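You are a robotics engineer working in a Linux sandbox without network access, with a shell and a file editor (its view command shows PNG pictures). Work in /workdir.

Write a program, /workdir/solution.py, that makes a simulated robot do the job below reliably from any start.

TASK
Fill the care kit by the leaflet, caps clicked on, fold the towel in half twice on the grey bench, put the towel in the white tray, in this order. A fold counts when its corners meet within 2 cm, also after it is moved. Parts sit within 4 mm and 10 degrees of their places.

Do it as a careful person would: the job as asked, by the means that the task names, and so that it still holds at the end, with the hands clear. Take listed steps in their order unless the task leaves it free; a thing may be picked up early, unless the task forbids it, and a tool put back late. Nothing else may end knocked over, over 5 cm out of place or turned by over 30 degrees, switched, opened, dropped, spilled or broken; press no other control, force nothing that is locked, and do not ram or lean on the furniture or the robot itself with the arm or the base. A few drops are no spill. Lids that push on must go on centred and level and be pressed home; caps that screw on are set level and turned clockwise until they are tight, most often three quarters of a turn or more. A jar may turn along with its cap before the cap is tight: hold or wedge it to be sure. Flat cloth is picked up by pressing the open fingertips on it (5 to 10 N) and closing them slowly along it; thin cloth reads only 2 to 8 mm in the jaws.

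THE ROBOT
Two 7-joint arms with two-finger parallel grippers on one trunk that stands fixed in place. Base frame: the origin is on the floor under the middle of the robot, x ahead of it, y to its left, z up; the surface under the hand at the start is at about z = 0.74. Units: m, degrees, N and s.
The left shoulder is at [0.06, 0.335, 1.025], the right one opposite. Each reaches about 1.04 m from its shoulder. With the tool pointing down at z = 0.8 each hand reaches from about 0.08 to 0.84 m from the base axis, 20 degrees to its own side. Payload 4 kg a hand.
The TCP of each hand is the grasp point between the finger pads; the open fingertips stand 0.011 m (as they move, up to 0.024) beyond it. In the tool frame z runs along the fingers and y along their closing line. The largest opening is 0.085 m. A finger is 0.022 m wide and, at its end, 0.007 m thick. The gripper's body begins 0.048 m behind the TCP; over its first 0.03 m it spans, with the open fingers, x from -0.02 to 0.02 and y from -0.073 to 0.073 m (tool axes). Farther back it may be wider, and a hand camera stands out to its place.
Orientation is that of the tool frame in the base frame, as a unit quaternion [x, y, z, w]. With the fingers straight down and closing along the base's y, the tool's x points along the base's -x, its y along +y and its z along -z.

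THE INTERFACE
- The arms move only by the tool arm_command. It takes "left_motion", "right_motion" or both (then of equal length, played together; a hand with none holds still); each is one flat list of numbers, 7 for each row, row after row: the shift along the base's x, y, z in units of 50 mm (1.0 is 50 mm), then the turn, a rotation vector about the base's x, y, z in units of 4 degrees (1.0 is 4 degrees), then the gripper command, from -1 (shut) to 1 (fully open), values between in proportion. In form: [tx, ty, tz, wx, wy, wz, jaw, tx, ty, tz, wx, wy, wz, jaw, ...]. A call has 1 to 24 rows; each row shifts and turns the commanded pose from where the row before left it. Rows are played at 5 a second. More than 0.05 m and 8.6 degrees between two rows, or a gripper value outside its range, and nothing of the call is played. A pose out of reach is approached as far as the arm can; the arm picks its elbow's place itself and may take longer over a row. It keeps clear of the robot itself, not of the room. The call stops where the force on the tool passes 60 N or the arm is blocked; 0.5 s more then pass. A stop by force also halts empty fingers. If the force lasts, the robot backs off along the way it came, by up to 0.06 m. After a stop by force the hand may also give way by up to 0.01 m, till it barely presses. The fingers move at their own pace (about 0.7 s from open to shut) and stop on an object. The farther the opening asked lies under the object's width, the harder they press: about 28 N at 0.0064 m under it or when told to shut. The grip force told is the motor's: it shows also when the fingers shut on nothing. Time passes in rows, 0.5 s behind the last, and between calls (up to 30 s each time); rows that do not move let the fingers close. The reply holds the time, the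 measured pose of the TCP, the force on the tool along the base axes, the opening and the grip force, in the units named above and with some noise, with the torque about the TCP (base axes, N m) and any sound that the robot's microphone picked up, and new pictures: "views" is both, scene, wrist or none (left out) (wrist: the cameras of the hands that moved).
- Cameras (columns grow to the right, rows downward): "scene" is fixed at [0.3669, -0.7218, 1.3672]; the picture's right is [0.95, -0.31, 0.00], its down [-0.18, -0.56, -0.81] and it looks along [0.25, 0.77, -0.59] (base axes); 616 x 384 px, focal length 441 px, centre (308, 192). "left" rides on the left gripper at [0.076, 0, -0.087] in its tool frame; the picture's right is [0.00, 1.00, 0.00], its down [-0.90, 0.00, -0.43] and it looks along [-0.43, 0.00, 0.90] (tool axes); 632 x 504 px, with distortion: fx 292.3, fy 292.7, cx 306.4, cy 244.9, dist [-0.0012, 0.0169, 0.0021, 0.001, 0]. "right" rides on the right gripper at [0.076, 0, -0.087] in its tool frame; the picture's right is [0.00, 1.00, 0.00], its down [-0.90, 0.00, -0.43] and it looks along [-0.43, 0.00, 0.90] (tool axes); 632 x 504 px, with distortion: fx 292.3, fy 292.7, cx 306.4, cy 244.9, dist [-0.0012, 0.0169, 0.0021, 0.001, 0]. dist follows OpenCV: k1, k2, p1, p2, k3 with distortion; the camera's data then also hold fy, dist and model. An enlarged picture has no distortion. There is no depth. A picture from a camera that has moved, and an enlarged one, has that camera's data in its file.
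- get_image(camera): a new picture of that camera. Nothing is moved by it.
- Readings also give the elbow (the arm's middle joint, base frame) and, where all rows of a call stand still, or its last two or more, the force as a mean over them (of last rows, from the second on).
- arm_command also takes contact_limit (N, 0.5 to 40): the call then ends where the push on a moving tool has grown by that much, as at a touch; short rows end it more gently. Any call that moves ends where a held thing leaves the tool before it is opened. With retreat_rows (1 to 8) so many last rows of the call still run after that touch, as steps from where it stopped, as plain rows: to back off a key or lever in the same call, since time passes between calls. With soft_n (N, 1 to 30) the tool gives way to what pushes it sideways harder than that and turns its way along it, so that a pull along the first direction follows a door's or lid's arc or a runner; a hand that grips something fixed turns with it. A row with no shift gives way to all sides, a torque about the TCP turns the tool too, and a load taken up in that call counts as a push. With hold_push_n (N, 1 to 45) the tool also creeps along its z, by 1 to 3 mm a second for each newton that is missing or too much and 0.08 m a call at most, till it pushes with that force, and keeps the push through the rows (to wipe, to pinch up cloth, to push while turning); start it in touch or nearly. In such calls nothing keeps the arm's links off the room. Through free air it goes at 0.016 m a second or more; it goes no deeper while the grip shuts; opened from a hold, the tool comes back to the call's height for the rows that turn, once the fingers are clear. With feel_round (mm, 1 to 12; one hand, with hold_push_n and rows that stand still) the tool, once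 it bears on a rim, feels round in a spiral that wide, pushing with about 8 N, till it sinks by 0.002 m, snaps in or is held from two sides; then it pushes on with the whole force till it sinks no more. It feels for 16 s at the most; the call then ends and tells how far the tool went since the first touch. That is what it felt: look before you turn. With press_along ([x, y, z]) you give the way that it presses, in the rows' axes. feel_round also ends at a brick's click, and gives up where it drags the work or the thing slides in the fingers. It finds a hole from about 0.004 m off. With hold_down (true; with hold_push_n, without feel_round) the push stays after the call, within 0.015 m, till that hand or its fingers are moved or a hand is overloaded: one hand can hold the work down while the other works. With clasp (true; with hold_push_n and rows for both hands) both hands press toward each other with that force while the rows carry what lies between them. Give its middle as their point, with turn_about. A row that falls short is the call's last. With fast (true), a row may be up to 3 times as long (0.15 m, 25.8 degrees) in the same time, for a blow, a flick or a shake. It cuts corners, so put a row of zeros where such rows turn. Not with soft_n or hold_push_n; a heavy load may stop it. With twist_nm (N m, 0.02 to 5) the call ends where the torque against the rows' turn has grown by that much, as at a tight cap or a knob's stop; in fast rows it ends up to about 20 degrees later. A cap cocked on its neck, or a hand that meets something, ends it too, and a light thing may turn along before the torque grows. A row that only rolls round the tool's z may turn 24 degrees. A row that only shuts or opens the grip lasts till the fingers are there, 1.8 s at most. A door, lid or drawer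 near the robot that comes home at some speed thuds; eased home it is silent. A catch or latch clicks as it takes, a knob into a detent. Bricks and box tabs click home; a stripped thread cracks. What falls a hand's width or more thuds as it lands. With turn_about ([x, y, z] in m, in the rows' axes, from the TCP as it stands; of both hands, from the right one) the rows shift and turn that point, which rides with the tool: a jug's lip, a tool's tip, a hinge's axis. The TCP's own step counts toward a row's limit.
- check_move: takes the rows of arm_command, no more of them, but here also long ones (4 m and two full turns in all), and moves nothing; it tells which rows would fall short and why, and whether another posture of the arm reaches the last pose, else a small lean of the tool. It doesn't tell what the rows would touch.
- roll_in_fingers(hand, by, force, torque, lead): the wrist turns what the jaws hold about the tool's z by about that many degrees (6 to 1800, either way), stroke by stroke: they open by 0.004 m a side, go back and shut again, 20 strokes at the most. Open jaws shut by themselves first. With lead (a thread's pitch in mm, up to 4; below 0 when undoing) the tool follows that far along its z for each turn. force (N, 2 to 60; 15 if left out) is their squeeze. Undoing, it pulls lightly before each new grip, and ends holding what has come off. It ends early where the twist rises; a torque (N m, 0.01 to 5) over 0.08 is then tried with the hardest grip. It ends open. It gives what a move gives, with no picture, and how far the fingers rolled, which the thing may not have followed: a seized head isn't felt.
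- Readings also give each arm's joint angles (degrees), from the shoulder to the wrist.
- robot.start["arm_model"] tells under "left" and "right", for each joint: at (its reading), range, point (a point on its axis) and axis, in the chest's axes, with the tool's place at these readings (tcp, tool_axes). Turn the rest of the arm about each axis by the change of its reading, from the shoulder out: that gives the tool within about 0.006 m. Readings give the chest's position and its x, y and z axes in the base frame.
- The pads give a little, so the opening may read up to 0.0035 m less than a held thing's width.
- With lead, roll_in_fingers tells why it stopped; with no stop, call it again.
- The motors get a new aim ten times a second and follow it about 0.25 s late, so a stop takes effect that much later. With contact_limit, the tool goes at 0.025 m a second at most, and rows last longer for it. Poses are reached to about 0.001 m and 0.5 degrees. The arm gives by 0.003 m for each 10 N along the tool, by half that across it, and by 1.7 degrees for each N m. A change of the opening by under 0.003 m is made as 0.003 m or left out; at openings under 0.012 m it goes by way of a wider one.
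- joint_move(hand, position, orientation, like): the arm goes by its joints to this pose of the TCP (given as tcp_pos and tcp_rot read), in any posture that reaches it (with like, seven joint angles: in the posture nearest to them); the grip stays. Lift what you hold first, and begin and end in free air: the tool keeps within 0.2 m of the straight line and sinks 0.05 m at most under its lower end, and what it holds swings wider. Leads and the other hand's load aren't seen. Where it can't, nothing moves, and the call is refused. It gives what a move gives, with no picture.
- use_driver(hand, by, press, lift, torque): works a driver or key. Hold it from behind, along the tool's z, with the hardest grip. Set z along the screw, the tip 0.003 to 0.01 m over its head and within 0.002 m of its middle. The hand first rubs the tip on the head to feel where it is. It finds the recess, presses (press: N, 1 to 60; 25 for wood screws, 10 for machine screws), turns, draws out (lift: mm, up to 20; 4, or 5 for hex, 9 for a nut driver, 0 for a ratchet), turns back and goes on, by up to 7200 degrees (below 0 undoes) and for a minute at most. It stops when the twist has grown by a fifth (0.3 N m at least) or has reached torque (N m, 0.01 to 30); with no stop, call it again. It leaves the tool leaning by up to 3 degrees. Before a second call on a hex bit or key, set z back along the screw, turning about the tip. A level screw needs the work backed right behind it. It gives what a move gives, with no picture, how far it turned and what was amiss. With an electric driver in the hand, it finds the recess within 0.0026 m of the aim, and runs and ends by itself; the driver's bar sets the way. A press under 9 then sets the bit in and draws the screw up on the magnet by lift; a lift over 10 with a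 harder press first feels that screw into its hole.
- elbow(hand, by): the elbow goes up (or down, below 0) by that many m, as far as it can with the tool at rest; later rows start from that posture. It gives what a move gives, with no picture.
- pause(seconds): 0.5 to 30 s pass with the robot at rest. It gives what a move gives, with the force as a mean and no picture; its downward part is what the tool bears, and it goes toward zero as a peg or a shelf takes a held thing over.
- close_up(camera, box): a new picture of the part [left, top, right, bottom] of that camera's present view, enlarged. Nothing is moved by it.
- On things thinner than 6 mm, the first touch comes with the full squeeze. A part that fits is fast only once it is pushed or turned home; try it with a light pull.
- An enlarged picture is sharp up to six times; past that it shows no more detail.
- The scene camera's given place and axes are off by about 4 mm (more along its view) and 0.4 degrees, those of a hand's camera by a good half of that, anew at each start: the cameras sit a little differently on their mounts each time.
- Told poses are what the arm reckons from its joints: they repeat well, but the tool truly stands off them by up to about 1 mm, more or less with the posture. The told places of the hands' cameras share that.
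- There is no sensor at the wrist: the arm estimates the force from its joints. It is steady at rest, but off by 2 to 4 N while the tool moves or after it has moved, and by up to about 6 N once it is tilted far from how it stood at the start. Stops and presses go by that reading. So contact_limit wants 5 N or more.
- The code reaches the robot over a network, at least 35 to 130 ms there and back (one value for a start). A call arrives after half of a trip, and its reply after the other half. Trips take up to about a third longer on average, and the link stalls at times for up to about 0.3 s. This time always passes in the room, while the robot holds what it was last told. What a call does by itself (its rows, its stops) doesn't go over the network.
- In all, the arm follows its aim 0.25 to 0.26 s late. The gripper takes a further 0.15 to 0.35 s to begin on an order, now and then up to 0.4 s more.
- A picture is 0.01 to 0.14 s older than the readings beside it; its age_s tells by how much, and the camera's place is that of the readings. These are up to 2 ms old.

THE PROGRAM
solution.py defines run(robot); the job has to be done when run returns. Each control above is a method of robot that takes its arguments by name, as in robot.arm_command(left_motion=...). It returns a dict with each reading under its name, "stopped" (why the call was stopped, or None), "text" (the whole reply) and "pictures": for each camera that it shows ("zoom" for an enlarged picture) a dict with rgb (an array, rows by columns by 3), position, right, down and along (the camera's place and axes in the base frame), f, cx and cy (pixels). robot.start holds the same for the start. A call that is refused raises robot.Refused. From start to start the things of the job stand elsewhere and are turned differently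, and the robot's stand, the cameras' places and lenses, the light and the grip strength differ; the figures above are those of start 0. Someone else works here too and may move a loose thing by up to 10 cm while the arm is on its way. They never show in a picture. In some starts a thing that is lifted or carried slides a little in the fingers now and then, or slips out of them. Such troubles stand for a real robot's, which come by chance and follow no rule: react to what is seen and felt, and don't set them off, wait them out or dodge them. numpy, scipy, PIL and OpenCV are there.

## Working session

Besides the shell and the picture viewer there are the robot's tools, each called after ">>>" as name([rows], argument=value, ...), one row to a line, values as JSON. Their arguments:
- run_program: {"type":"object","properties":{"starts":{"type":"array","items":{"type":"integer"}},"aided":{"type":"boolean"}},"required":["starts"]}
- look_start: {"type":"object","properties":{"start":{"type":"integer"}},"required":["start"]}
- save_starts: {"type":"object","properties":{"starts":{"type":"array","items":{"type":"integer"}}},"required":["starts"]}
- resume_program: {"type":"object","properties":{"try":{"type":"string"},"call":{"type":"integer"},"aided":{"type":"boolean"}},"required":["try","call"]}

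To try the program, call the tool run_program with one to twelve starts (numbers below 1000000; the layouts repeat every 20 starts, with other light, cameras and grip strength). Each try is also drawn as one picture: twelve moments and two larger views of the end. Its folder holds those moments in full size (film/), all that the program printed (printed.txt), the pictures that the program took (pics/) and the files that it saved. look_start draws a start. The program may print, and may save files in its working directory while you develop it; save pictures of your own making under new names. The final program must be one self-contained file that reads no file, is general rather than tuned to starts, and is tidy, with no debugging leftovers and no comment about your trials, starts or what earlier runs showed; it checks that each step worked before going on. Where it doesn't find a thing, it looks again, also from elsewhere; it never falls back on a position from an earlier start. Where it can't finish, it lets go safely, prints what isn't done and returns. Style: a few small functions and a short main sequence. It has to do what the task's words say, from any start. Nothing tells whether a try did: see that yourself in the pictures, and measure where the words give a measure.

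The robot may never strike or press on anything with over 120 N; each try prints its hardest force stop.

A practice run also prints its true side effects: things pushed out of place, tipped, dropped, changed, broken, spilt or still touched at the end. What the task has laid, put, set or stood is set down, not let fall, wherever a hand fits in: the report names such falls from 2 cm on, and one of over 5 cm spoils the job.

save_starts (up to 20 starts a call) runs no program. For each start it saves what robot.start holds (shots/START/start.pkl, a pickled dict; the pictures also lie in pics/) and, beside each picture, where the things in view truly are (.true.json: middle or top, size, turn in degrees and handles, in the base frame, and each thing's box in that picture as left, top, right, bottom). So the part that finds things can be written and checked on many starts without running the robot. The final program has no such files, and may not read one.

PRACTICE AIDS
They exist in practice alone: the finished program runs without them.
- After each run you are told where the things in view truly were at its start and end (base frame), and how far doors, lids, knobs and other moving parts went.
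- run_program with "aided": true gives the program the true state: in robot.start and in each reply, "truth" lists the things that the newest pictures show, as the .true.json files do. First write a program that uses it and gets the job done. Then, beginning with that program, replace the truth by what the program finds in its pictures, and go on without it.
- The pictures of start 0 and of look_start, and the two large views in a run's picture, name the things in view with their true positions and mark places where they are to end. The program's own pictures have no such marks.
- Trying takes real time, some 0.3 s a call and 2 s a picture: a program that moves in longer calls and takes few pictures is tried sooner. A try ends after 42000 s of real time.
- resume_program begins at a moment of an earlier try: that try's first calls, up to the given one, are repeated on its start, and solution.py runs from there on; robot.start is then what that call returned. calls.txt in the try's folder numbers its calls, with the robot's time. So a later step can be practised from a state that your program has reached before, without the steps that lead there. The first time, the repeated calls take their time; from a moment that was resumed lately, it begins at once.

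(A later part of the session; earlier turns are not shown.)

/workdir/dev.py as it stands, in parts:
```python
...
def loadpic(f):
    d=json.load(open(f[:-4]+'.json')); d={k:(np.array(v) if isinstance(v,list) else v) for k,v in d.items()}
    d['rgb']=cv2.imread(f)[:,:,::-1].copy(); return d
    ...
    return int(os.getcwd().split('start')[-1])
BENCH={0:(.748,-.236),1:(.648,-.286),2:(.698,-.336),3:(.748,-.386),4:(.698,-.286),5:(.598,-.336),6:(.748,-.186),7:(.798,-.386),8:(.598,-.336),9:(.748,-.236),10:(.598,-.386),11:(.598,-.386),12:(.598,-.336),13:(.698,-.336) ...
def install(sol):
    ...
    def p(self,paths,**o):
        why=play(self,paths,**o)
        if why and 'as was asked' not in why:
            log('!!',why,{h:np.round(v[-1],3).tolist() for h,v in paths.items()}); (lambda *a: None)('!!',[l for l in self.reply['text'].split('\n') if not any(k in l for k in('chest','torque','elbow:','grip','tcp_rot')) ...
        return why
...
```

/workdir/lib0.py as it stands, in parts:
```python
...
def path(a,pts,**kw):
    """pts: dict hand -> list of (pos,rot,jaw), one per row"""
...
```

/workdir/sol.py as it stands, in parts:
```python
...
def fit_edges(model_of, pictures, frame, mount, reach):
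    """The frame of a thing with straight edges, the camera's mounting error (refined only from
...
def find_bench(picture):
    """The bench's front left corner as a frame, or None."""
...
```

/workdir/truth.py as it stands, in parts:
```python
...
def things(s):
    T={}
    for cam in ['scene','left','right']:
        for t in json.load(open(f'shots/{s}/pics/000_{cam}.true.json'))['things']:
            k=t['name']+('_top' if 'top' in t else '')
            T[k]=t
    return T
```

```bash
cd /workdir && sed -i 's/3:(.748,-.386)/3:(.748,-.336)/' dev.py && cat > t10.py <<'E'
import glob,dev,numpy as np,json
from sol import *
for f in sorted(glob.glob('runs/040_start*/pics/001_left.png'))+sorted(glob.glob('runs/044_start*/pics/001_left.png'))+['runs/044_start3/pics/051_left.png','runs/044_start1/pics/049_left.png']:
    s=int(f.split('start')[1].split('/')[0]); p=dev.loadpic(f); bx,by=dev.BENCH[s%20]; g=find_bench(p)
    if g is None: print(s,None); continue
    c,m,sh=fit_edges(bench_edges,[dict(p,rgb=p['rgb'][...,2:].repeat(3,axis=2))],g,np.zeros(6),0.012)
    print(s,((g-[bx-.396,by+.6425,0])*[1000,1000,1]).round(1),((c-[bx-.396,by+.6425,0])*[1000,1000,1]).round(1),round(sh,2))
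E
python3 t10.py; cat truth.py; python3 - <<'E'
import sys; sys.path.insert(0,'/workdir')
from truth import things
for s in (0,5):
    T=things(s)
    for k in (T if isinstance(T,list) else T.values()):
        if any(w in k['name'] for w in('leaflet','tray','shirt')): print({a:b for a,b in k.items() if a!='box'})
E
```

```text
0 [0.  5.5 0. ] [-2.1  4.3 -0.1] 0.88
1 None
10 None
11 None
13 None
18 None
19 None
2 None
5 None
6 [-4.   3.5  0. ] [-4.5  1.7  0. ] 0.88
7 [-2.   7.5  0. ] [-2.3  2.8 -0.2] 0.88
8 None
0 None
1 None
10 None
2 None
3 None
5 None
7 [-2.   3.5  0. ] [-2.6  2.6  0.1] 0.88
8 None
3 [0.  5.5 0. ] [-2.6  5.2 -0.2] 0.81
1 [-4.   3.5  0. ] [-2.3  0.6 -0.2] 0.52
import json, pickle, numpy as np
def things(s):
    T={}
    for cam in ['scene','left','right']:
        for t in json.load(open(f'shots/{s}/pics/000_{cam}.true.json'))['things']:
            k=t['name']+('_top' if 'top' in t else '')
            T[k]=t
    return T
{'name': 'white tray', 'centre': [0.571, -0.221, 0.751], 'size': [0.2, 0.31, 0.022], 'yaw': 165.0, 'tilt': 0, 'foot_top_z': [0.74, 0.762]}
{'name': 'white tray', 'top': [0.585, -0.168, 0.744], 'size': [0.192, 0.192], 'yaw': 165.0}
{'name': 'care kit leaflet', 'centre': [0.873, -0.117, 0.873], 'size': [0.42, 0.193, 0.265], 'yaw': -89.0, 'tilt': 0, 'foot_top_z': [0.74, 1.005]}
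{'name': 'white tray', 'centre': [0.418, -0.404, 0.751], 'size': [0.2, 0.31, 0.022], 'yaw': 83.0, 'tilt': 0, 'foot_top_z': [0.74, 0.762]}
{'name': 'white tray', 'top': [0.473, -0.411, 0.744], 'size': [0.192, 0.192], 'yaw': 83.0}
{'name': 'care kit leaflet', 'centre': [0.724, -0.221, 0.873], 'size': [0.42, 0.193, 0.265], 'yaw': -96.0, 'tilt': 0, 'foot_top_z': [0.74, 1.005]}
```

```bash
cd /workdir && ls && cat build.sh && wc -l src/*.py
```

```text
__pycache__
build.sh
cal011.pkl
dev.py
exp_face.py
exp_flap.py
exp_fold.py
exp_fold2.py
exp_grip.py
exp_kit1.py
exp_kit2.py
exp_lay.py
exp_pat.py
exp_reach.py
exp_reach2.py
exp_reach3.py
exp_rel.py
exp_rel2.py
exp_towel1.py
exp_towel2.py
exp_towel3.py
exp_towel4.py
exp_towel5.py
exp_towel6.py
exp_towel7.py
fake.py
jl.py
kd.py
kin.py
lib0.py
m1.py
m2.py
m3.py
m4.py
mont.py
old_a_base1.py
old_b_kit1.py
old_c_towel1.py
old_c_towel2.py
old_c_towel3.py
old_c_towel4.py
old_c_towel5.py
old_c_towel6.py
old_c_towel7.py
pics
queue.txt
runs
shots
smoke_towel.py
sol.py
solution.py
src
start0
t1.py
t10.py
t2.py
t3.py
t4.py
t5.py
t6.py
t7.py
t8.py
t9.py
tl.py
truth.py
v1.py
v2.py
viz
vz.py
z1.py
#!/bin/sh
cd /workdir; cat src/[a-z]_*.py > sol.py
  346 src/a_base.py
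  482 src/b_kit.py
  202 src/c_towel.py
  461 src/d_fold.py
 1491 total
```

```bash
cd /workdir && cat src/a_base.py
```

```text
"""Fill the care kit, fold the towel twice and lay it in the tray."""
import cv2
import numpy as np
from scipy import ndimage
from scipy.optimize import least_squares
from scipy.spatial.transform import Rotation

HANDS = ("left", "right")
SIDE = {"left": 1.0, "right": -1.0}
SHOULDER = {"left": np.array([0.06, 0.335, 1.025]), "right": np.array([0.06, -0.335, 1.025])}
WRIST_TO_TCP = 0.31
ARM_FOLDED, ARM_REACH = 0.262, 0.715
OPEN = 0.085
BENCH_Z = 0.74
CAMERA_IN_TOOL = np.array([0.076, 0.0, -0.087])
CAMERA_PITCH = 25.5
UP = np.array([0.0, 0.0, 1.0])
FINGERS_DOWN = Rotation.from_quat([0.0, 1.0, 0.0, 0.0])


class Failed(Exception):
    """A step of the job cannot be finished."""


# ---------------------------------------------------------------- geometry

def unit(v):
    return np.asarray(v, float) / max(np.linalg.norm(v), 1e-9)


def heading(degrees):
    return np.array([np.cos(np.radians(degrees)), np.sin(np.radians(degrees))])


def bearing(v):
    return float(np.degrees(np.arctan2(v[1], v[0])))


def wrap(degrees):
    return (degrees + 180.0) % 360.0 - 180.0


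def across(v):
    return np.array([-v[1], v[0]])


def from_frame(frame, xy):
    """Base-frame places of points that are given in a frame (x, y, yaw)."""
    xy = np.asarray(xy, float)
    return frame[:2] + xy[..., :1] * heading(frame[2]) + xy[..., 1:2] * heading(frame[2] + 90)


def to_frame(frame, xy):
    return (np.asarray(xy)[..., :2] - frame[:2]) @ np.array([heading(frame[2]), heading(frame[2] + 90)]).T


def at_height(xy, z):
    xy = np.asarray(xy, float)[..., :2]
    return np.concatenate([xy, np.broadcast_to(z, xy.shape[:-1])[..., None]], axis=-1)


# ---------------------------------------------------------------- motion
# A pose is [x, y, z, yaw, lean x, lean y, opening]. The yaw is not wrapped, so that it also
# says which way round the wrist turns; at 180 the camera is on the far side of the hand.
# The lean is the horizontal direction, in degrees, that the fingers point to.

def pose(position, yaw, lean=(0.0, 0.0), opening=OPEN):
    return np.array([*position, yaw, *lean, opening], float)


def changed(p, shift=(0.0, 0.0, 0.0), z=None, opening=None):
    p = p.copy()
    p[:3] += shift
    p[2] = p[2] if z is None else z
    p[6] = p[6] if opening is None else opening
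    return p


def rotation(p):
    lean = Rotation.from_rotvec([p[5], -p[4], 0.0], degrees=True)
    return lean * Rotation.from_euler("z", p[3], degrees=True) * FINGERS_DOWN


def finger_length(opening):
    """How far the fingertips stand beyond the TCP; the linkage pushes them out as it shuts."""
    return np.sqrt(0.0575 ** 2 - (opening / 2 - 0.0055) ** 2) - 0.033


def easy_yaw(hand, xy):
    """The yaw at which the last joint is in the middle of its range."""
    return 180.0 + bearing(np.asarray(xy)[:2] - SHOULDER[hand][:2])


def stretch(hand, p, shifts=0.0):
    """Distance from the shoulder to the wrist, also with the pose shifted."""
    return np.linalg.norm(p[:3] + shifts - WRIST_TO_TCP * rotation(p).apply(UP) - SHOULDER[hand], axis=-1)


def within_reach(hand, p, outward=None):
    """The pose, with the fingers leant away from the shoulder or toward it as far as the arm needs."""
    p = p.copy()
    outward = unit(p[:2] - SHOULDER[hand][:2]) if outward is None else outward
    for _ in range(45):
        p[4:6] += outward * (int(stretch(hand, p) > ARM_REACH) - int(stretch(hand, p) < ARM_FOLDED))
    return p


def rows(start, path):
    """The rows of arm_command that lead from a pose through the poses of a path."""
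    numbers = []
    for last, p in zip([start, *path], path):
        turn = (rotation(p) * rotation(last).inv()).as_rotvec(degrees=True)
        numbers += [*(p[:3] - last[:3]) / 0.05, *turn / 4, np.clip(2 * p[6] / OPEN - 1, -1, 1)]
    return [float(v) for v in numbers]


class Arms:
    """Keeps the commanded pose of both hands and turns poses into rows."""

    def __init__(self, robot):
        self.robot = robot
        self.reply = robot.start
        self.pose = {}
        self.mount = {hand: np.zeros(6) for hand in HANDS}
        for hand in HANDS:
            yaw = easy_yaw(hand, self.position(hand)) - SIDE[hand] * self.reply[hand + "_joint angles"][6]
            self.pose[hand] = pose(self.position(hand), yaw, opening=min(self.width(hand), OPEN))
            self.sync(hand)

    def position(self, hand):
        return np.array(self.reply[hand + "_tcp_pos"])

    def force(self, hand):
        return np.array(self.reply[hand + "_force"])

    def width(self, hand):
        return self.reply[hand + "_gripper_width"]

    def sync(self, hand):
        """Take the measured pose as the commanded one."""
        old = self.pose[hand]
        turn = Rotation.from_quat(self.reply[hand + "_tcp_rot"])
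        along = turn.apply(UP)
        lean = unit(along[:2]) * np.degrees(np.arccos(min(-along[2], 1.0)))
        rest = rotation(pose(UP, 0.0, lean)).inv() * turn
        yaw = -bearing(rest.apply([1.0, 0.0, 0.0]))
        self.pose[hand] = pose(self.position(hand), old[3] + wrap(yaw - old[3]), lean, old[6])

    def play(self, paths, **options):
        """Play one pose a row for each hand in paths. Returns why it stopped early, if it did."""
        count = len(next(iter(paths.values())))
        for first in range(0, count, 24):
            motions = {hand + "_motion": rows(self.pose[hand], path[first:first + 24]) for hand, path in paths.items()}
            self.reply = self.robot.arm_command(**motions, **options)
            for hand, path in paths.items():
                self.pose[hand] = path[min(first + 24, count) - 1].copy()
            why = self.reply["stopped"] or ("fell short" if any(self.astray(hand) for hand in paths) else None)
            if why:
                for hand in paths:
                    self.sync(hand)
                return why
        return None

    def astray(self, hand):
        """Whether the hand is off its commanded pose without pressing on something."""
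        turn = Rotation.from_quat(self.reply[hand + "_tcp_rot"]) * rotation(self.pose[hand]).inv()
        off = np.linalg.norm(self.position(hand) - self.pose[hand][:3]) > 0.008 or turn.magnitude() > np.radians(6)
        return off and np.linalg.norm(self.force(hand)) < 9

    def move(self, *goals, step=0.04, rest=0, **options):
        """Go straight through the goals, each a dict of poses by hand, then stand for rest rows."""
        paths = {hand: [self.pose[hand]] for hand in goals[0]}
        for goal in goals:
            spans = [np.abs(goal[hand] - path[-1]) for hand, path in paths.items()]
            count = max(max(np.linalg.norm(s[:3]) / step, (s[3] + np.linalg.norm(s[4:6])) / 8.4) for s in spans)
            for hand, path in paths.items():
                path += list(np.linspace(path[-1], goal[hand], max(int(np.ceil(count - 1e-6)), 1) + 1)[1:])
        return self.play({hand: path[1:] + path[-1:] * rest for hand, path in paths.items()}, **options)

    def go(self, hand, *poses, **options):
        return self.move(*[{hand: p} for p in poses], **options)

    def reaches(self, *goals):
        """Whether the hands could go straight through the goals, eight at the most."""
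        motions = {}
        for hand in goals[0]:
            nodes = [self.pose[hand]] + [goal[hand] for goal in goals]
            motions[hand + "_motion"] = rows(nodes[0], [p for a, b in zip(nodes, nodes[1:]) for p in np.linspace(a, b, 4)[1:]])
        try:
            return "short" not in self.robot.check_move(**motions)["text"]
        except self.robot.Refused:
            return False

    def untwist(self, hand):
        """Bring the arm back to its usual posture, if it has wound itself round its shoulder."""
        joints, p = self.reply[hand + "_joint angles"], self.pose[hand]
        wrist = p[:3] - WRIST_TO_TCP * rotation(p).apply(UP)
        toward = -SIDE[hand] * bearing(wrist[:2] - SHOULDER[hand][:2])
        if joints[1] > 0 and abs(joints[0] - toward) < 75:
            return
        print("untwist", hand, joints)
        like = [toward - 15, 25, -25, 100, 10, 60, SIDE[hand] * (easy_yaw(hand, wrist) - p[3])]
        try:
            self.reply = self.robot.joint_move(hand=hand, position=p[:3].tolist(), orientation=rotation(p).as_quat().tolist(),
                                               like=[float(np.clip(j, -170, 170)) for j in like])
        except self.robot.Refused:
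            return
        print("   now", self.reply[hand + "_joint angles"], self.reply["t"])
        self.sync(hand)

    def seen(self, hand):
        """The hand's picture from the end of the last move."""
        picture = self.reply.get("pictures", {}).get(hand) or self.robot.get_image(camera=hand)["pictures"][hand]
        return remounted(picture, self.mount[hand])

    def close_up(self, hand, picture, point, half):
        """An enlarged picture of what lies within half of a point in the hand's present picture."""
        size = np.clip(half * picture["f"] / np.linalg.norm(point - picture["position"]), 40, 200) * np.array([1.25, 1.0])
        middle = np.clip(project(picture, point), size, picture["rgb"].shape[1::-1] - size)
        reply = self.robot.close_up(camera=hand, box=[int(v) for v in (*middle - size, *middle + size)])
        return remounted(reply["pictures"]["zoom"], self.mount[hand])


# ---------------------------------------------------------------- pictures

def project(picture, points):
    """Pixels of points in the base frame."""
    d = np.asarray(points, float) - picture["position"]
    depth = np.maximum(d @ picture["along"], 1e-3)
    x, y = d @ picture["right"] / depth, d @ picture["down"] / depth
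    if "dist" in picture:
        k1, k2, p1, p2, k3 = picture["dist"]
        r2 = np.minimum(x * x + y * y, 4.0)
        gain = 1 + r2 * (k1 + r2 * (k2 + r2 * k3))
        x, y = (x * gain + 2 * p1 * x * y + p2 * (r2 + 2 * x * x),
                y * gain + p1 * (r2 + 2 * y * y) + 2 * p2 * x * y)
    return np.stack([picture["cx"] + picture["f"] * x, picture["cy"] + picture.get("fy", picture["f"]) * y], axis=-1)


def sample(image, pixels, outside=0.0):
    """Values of an image at pixels (rows by columns by 2) that count from the picture's corner."""
    pixels = (pixels - 0.5).astype(np.float32)
    return cv2.remap(image, pixels[..., 0], pixels[..., 1], cv2.INTER_LINEAR,
                     borderMode=cv2.BORDER_CONSTANT, borderValue=[outside] * 4)


class Plan:
    """A square grid on a level plane; the first index runs along x, the second along y."""

    def __init__(self, centre, half, cell, z):
        self.cell, self.z = cell, z
        self.size = 2 * int(round(half / cell)) + 1
        self.origin = np.asarray(centre, float)[:2] - cell * (self.size // 2)
        self.points = at_height(self.place(np.moveaxis(np.indices((self.size, self.size)), 0, -1)), z)

    def place(self, index):
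        return self.origin + self.cell * np.asarray(index)

    def index(self, xy):
        return (np.asarray(xy)[..., :2] - self.origin) / self.cell

    def draw(self, picture, image, outside=0.0):
        return sample(image, project(picture, self.points), outside)


def remounted(picture, mount):
    """The picture with its camera shifted and turned in its own axes."""
    axes = np.array([picture["right"], picture["down"], picture["along"]])
    right, down, along = Rotation.from_rotvec(mount[3:]).as_matrix().T @ axes
    return dict(picture, position=picture["position"] + mount[:3] @ axes, right=right, down=down, along=along)


def in_view(picture, pixels):
    """Which pixels lie in the picture and clear of the fingers."""
    rows, columns = picture["rgb"].shape[:2]
    fingers = (pixels[..., 1] > picture["cy"] + 25) & ("dist" in picture)
    return (pixels > 2).all(axis=-1) & (pixels < [columns - 2, rows - 2]).all(axis=-1) & ~fingers


def steps_seen(picture, frame, model, reach):
    """Where the steps from dark to light of a model (rows of x, y, z and the way to the light side) are seen:
    model points, pixels and normals in m a pixel. Also how many of the model's points were in view."""
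    model = np.array(model)
    points = at_height(from_frame(frame, model), model[:, 2])
    outward = at_height(from_frame(frame * [0, 0, 1], model[:, 3:]), 0.0)
    offsets = np.linspace(-reach, reach, 41)
    lines = project(picture, points[:, None] + offsets[:, None] * outward[:, None])
    rise = np.gradient(sample(cv2.GaussianBlur(picture["rgb"].mean(axis=2), (0, 0), 0.7), lines), offsets, axis=1)
    peak = rise.argmax(axis=1)
    weight = np.maximum(rise - 0.5 * rise.max(axis=1, keepdims=True), 0) * (np.abs(offsets - offsets[peak, None]) < 0.0015)
    found = points + outward * (weight @ offsets / (weight.sum(axis=1) + 1e-9))[:, None]
    pixels = project(picture, found)
    tangent = project(picture, found + 0.001 * np.cross(outward, UP)) - pixels
    scale = np.linalg.norm(found - picture["position"], axis=1) / picture["f"] / (np.linalg.norm(tangent, axis=1) + 1e-9)
    visible = in_view(picture, lines).all(axis=1)
    seen = visible & (peak > 1) & (peak < 39) & (rise.max(axis=1) > 12 * np.percentile(picture["rgb"][::8, ::8], 80))
    return model[seen, :3], pixels[seen], (tangent[:, ::-1] * [-1, 1] * scale[:, None])[seen], visible.sum()


def fit_edges(model_of, pictures, frame, mount, reach):
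    """The frame of a thing with straight edges, the camera's mounting error (refined only from
    several pictures), and the share of the edges in view that agree with them."""
    steps = np.diag([0.001, 0.001, 0.4, 0.001, 0.001, 0.001, 0.003, 0.003, 0.003])[:9 if len(pictures) > 1 else 3]
    state = np.r_[frame, mount]
    for width in (reach, max(reach / 2, 0.003), 0.003, 0.002):
        edges = [steps_seen(remounted(p, state[3:]), state[:3], model_of(state[:3], p["position"]), width) for p in pictures]

        def gaps(trial):
            return 1000 * np.concatenate([
                ((project(remounted(picture, trial[3:]), at_height(from_frame(trial, model), model[:, 2])) - pixels) * normals).sum(axis=1)
                for picture, (model, pixels, normals, _) in zip(pictures, edges)])

        def misfit(change):
            trial, soft = state + change @ steps, 200 * width
            return np.r_[soft * np.arctan(gaps(trial) / soft), 0.2 * change[:3], 500 * trial[3:6], 400 * trial[6:]]

        state = state + least_squares(misfit, np.zeros(len(steps)), max_nfev=15).x @ steps
    return state[:3], state[3:], np.sum(np.abs(gaps(state)) < 1.5) / (sum(edge[3] for edge in edges) + 15)


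def bench_colour(picture):
    """The colour of the commonest plain, nearly grey surface in a picture."""
    rgb = cv2.GaussianBlur(picture["rgb"].astype(np.float32), (0, 0), 2)[::4, ::4].reshape(-1, 3) + 4
    tint = np.log(rgb[:, [0, 2]] / rgb[:, [1]])
    grey = (np.abs(tint).max(axis=1) < 0.28) & (rgb[:, 1] > 0.5 * np.percentile(rgb[:, 1], 90))
    if grey.sum() < 50:
        return np.full(3, 160.0)
    votes, *edges = np.histogram2d(*tint[grey].T, bins=56, range=[[-0.28, 0.28]] * 2)
    peak = np.unravel_index(ndimage.gaussian_filter(votes, 1.0).argmax(), votes.shape)
    mode = np.array([edge[k] + 0.005 for edge, k in zip(edges, peak)])
    return np.median(rgb[grey & (np.abs(tint - mode).max(axis=1) < 0.04)], axis=0)


def balanced(picture, white=None, blur=0.8):
    """The picture's colours relative to the bench's."""
    rgb = cv2.GaussianBlur(picture["rgb"].astype(np.float32), (0, 0), blur) + 4
    return (rgb / (bench_colour(picture) if white is None else white)).astype(np.float32)


def view_pose(hand, target, distance, yaw, lean=0.0, off_axis=0.0, opening=OPEN):
    """A pose whose camera has the target off_axis degrees above the middle of its picture.
    The fingers lean toward the camera's side by lean degrees."""
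    p = pose(UP, yaw, -lean * heading(yaw), opening)
    angle = np.radians(CAMERA_PITCH - off_axis)
    p[:3] = target - rotation(p).apply(CAMERA_IN_TOOL + distance * np.array([-np.sin(angle), 0.0, np.cos(angle)]))
    return p
```

```bash
cd /workdir && cat src/c_towel.py
```

```text
# ---------------------------------------------------------------- the towel

TOWEL_SIDE = 0.297
PLY = 0.0012
INSET = 0.018
PRESS = 9.0
GAP = 0.003
BITE = 0.044
OVERHANG = 0.022
TILT, FLAT = 45.0, 72.0
AHEAD, DEPTH = 0.028, 0.022
X, Y = np.eye(2)


class Spoilt(Exception):
    """The towel is not held or does not lie as it should."""


def bench_edges(corner, camera):
    """The bench's front and left edges, from the corner where they meet; from outside, its side would confuse."""
    x, y = to_frame(corner, camera)
    run = np.linspace(0.01, 0.4, 60)
    return [(0, -s, BENCH_Z, 1, 0) for s in run[:60 if x > 0 else 1]] + [(s, 0, BENCH_Z, 0, -1) for s in run[:60 if y < 0 else 1]]


def find_bench(picture):
    """The bench's front left corner as a frame, or None."""
    plan = Plan((0.4, 0.3), 0.45, 0.004, BENCH_Z)
    pale = np.clip((plan.draw(picture, balanced(picture)[..., 2].copy()) - 0.55) / 0.25, 0, 1)
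    clear = ndimage.minimum_filter(in_view(picture, project(picture, plan.points)), 7)
    front, left = [clear * sign * ndimage.gaussian_filter(pale, 1.0, order=order) for sign, order in ((1, (1, 0)), (-1, (0, 1)))]
    strength = np.minimum(ndimage.uniform_filter1d(front, 31, axis=1, origin=15), ndimage.uniform_filter1d(left, 31, axis=0, origin=-15))
    return np.r_[plan.place(np.unravel_index(strength.argmax(), strength.shape)), 0.0] if strength.max() > 0.1 else None


def towel_mask(picture):
    """The orange patches of a picture with their paler sheen, but without the wooden floor."""
    rgb = balanced(picture)
    warm = np.log(rgb[..., 0] / rgb[..., 2])
    core = cv2.erode((warm > 0.85).astype(np.uint8), np.ones((3, 3))) > 0
    mask = core.copy()
    for level in (0.7, 0.55, 0.42, 0.3):
        labels, count = ndimage.label(warm > level)
        sizes = np.bincount(labels.ravel())
        share = np.bincount(labels[mask], minlength=count + 1) / np.maximum(sizes, 1)
        share[0] = 0.0
        mask |= share[labels] > (0.2 if level > 0.6 else 0.65)
    return mask.astype(np.float32)


def outline(plan, mask):
    """The outline of the largest patch, counter-clockwise, one point a millimetre, and its area."""
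    contours, _ = cv2.findContours((mask > 0.5).astype(np.uint8), cv2.RETR_EXTERNAL, cv2.CHAIN_APPROX_NONE)
    if not contours:
        return None, 0.0
    points = plan.place(max(contours, key=cv2.contourArea)[:, 0, ::-1])
    area = 0.5 * np.sum(points[:, 0] * np.roll(points[:, 1], -1) - points[:, 1] * np.roll(points[:, 0], -1))
    points = ndimage.gaussian_filter1d(points[::1 if area > 0 else -1], 1.5, axis=0, mode="wrap")
    points = np.vstack([points, points[:1]])
    run = np.r_[0, np.cumsum(np.linalg.norm(np.diff(points, axis=0), axis=1))]
    even = np.arange(0, max(run[-1], 0.002), 0.001)
    return np.stack([np.interp(even, run, points[:, k]) for k in (0, 1)], axis=1), abs(area)


def line_through(points):
    """A point and the direction of the best line, and the points' scatter about it."""
    middle = points.mean(axis=0)
    direction = np.linalg.svd(points - middle, full_matrices=False)[2][0]
    direction *= np.sign(direction @ (points[-1] - points[0])) or 1.0
    return middle, direction, np.std((points - middle) @ across(direction))


def crossing(p, u, q, v):
    return p + u * ((q - p) @ across(v)) / (u @ across(v))


class Tip:
    """A convex bend of the outline, with how much it looks like a corner of the towel."""

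    def __init__(self, points, index):
        self.index = index
        before = line_through(stretch_of(points, index - 45, 40))
        after = line_through(stretch_of(points, index + 6, 40))
        self.angle = 180.0 - wrap(bearing(after[1]) - bearing(before[1]))
        self.inward = unit(across(before[1]) + across(after[1]))
        self.place = points[index]
        self.quality = 0.0
        if 50 < self.angle < 135:
            apex = crossing(*before[:2], *after[:2])
            gap = np.linalg.norm(apex - points[index])
            self.quality = np.exp(-0.5 * (((self.angle - 90) / 14) ** 2 + (max(gap - 0.003, 0) / 0.004) ** 2
                                          + (max(before[2], after[2]) / 0.0015) ** 2))
            if gap < 0.006:
                self.place = apex


def tips(points):
    if points is None or len(points) < 100:
        return []
    ahead, behind = np.roll(points, -16, axis=0) - points, points - np.roll(points, 16, axis=0)
    turn = np.degrees(np.arctan2(behind[:, 0] * ahead[:, 1] - behind[:, 1] * ahead[:, 0], (ahead * behind).sum(axis=1)))
    peaks = (turn == ndimage.maximum_filter1d(turn, 31, mode="wrap")) & (turn > 28)
    return [Tip(points, int(i)) for i in np.flatnonzero(peaks)]


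def stretch_of(points, first, count):
    """So many points of the outline from the first on, backward if the count is negative."""
    return points.take(range(first, first + count, np.sign(count)), axis=0, mode="wrap")


def bulge(points):
    """How far a stretch of the outline strays from its chord."""
    return np.abs((points - points[0]) @ across(unit(points[-1] - points[0]))).max()


def grips(points, found, combed):
    """Pairs of tips to lift the towel by, each with its worth; from the first to the second the towel is on the left.
    A whole edge is best. A corner and a point of one of its edges bring a whole edge out; once the towel is combed,
    its nearest tip is a corner. A heap is taken by its longest, sharpest lobes."""
    middle, area = points.mean(axis=0), cv2.contourArea(points.astype(np.float32))
    for a in found:
        for b in found:
            run, span = (b.index - a.index) % len(points), np.linalg.norm(b.place - a.place)
            if 0.25 < span < 0.325 and run < 350 and bulge(stretch_of(points, a.index, run)) < 0.025 and area > 0.05 \
                    and max(abs(a.angle - 90), abs(b.angle - 90)) < 28 and max(a.quality, b.quality) > 0.3:
                yield 3 + a.quality + b.quality - abs(span - TOWEL_SIDE) / 0.04, a, b
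            elif 0.08 < span and run < len(points) / 2:
                lobes = sum(min(np.linalg.norm(t.place - middle), 0.13) - max(t.angle, 45) / 1000 for t in (a, b))
                yield 10 * lobes - 5 * span - 0.6, a, b
        trailing = combed and a.angle < 115 and a.place[0] < points[:, 0].min() + 0.005
        for way in (1, -1) * int(trailing or a.quality > 0.35):
            arm = next((n for n in range(60, 260, 5) if bulge(stretch_of(points, a.index, way * n)) > 0.004 + 3e-5 * n), 260)
            if arm > 125 or trailing:
                b = Tip(points, (a.index + way * np.clip(arm - 20, 115, 210)) % len(points))
                b.inward, b.quality = 0.707 * across(way * unit(b.place - a.place)), 0.0
                yield (1 + 0.5 * max(a.quality, trailing) + arm / 400 + 0.15 * (b.place[1] > a.place[1]), *(a, b)[::way])


def ranked(points, found, combed):
    """The grips with their worth, the best first. The near edge, which was combed last, is the likeliest to be clean."""
    options = []
    for worth, a, b in grips(points, found, combed):
        for grip in (Grip(a, b, 1.0), Grip(b, a, -1.0)):
            _, angle, _, inward = grip.line()
            options += [(worth + 0.3 * inward[0] * (worth > 1) - 0.02 * abs(angle - 90) / 90, grip)] * int(abs(angle - 90) < 115)
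    return sorted(options, key=lambda option: -option[0])


def quad(points):
    """The outline's outermost points toward its four corners: near left, near right, far left, far right."""
    turn = cv2.minAreaRect((points * 1000).astype(np.float32))[2]
    ahead = heading((turn + 45) % 90 - 45)
    return np.array([points[np.argmax(points @ (x * ahead + y * across(ahead)))] for x in (-1, 1) for y in (1, -1)])


def touch_pose(xy, up, yaw, lean, opening):
    """The pose with the lowest edge of the fingertips up above the bench at xy."""
    p = pose(at_height(xy, BENCH_Z + up), yaw, lean, opening)
    return changed(p, 0.009 * np.sin(np.radians(np.linalg.norm(lean))) * UP - finger_length(opening) * rotation(p).apply(UP))


def fingertip(p, side=0.0):
    """The point between the fingertips or, with a side, the end of that pad."""
    return p[:3] + rotation(p).apply([0.0, side * p[6] / 2, finger_length(p[6])])


def opened(p, opening, side=0.0):
    """The pose with another opening in which that fingertip keeps its place."""
    new = changed(p, opening=opening)
    return changed(new, fingertip(p, side) - fingertip(new, side))


def face_pose(hand, xy, up, angle, opening=0.0, tilt=TILT, roll=0.0, back=0.0):
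    """The hand at its own side of the towel, whose side edges run at angle, with the fingers leant inward
    by tilt and backward by back. The end of the lower pad is up above the bench at xy."""
    p = pose(UP, 180 + angle + SIDE[hand] * roll, tilt * heading(angle - SIDE[hand] * 90) - back * heading(angle), opening)
    return changed(p, at_height(xy, BENCH_Z + up) - fingertip(p, -SIDE[hand]))


class Corner:
    """A near corner of the towel on a hand's side."""

    def __init__(self, hand, place, angle):
        self.hand, self.place, self.angle = hand, place, angle

    def point(self, ahead, inward):
        return self.place + ahead * heading(self.angle) + inward * heading(self.angle - SIDE[self.hand] * 90)


class Grip:
    """A tip for each hand. The towel lies to the right of the line from the right hand to the left one, if the way is 1."""

    def __init__(self, left, right, way):
        self.ends, self.way = {"left": left, "right": right}, way

    def line(self):
        """Centre, angle and span of two pinches whose outer fingers stand just off the towel, and the direction into it."""
        left, right = [t.place + 1.414 * INSET * t.inward for t in self.ends.values()]
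        inward = -self.way * across(unit(left - right))
        return (left + right) / 2 + inward * (BITE / 2 - GAP - INSET), 90 + wrap(bearing(left - right) - 90), np.linalg.norm(left - right), inward
```

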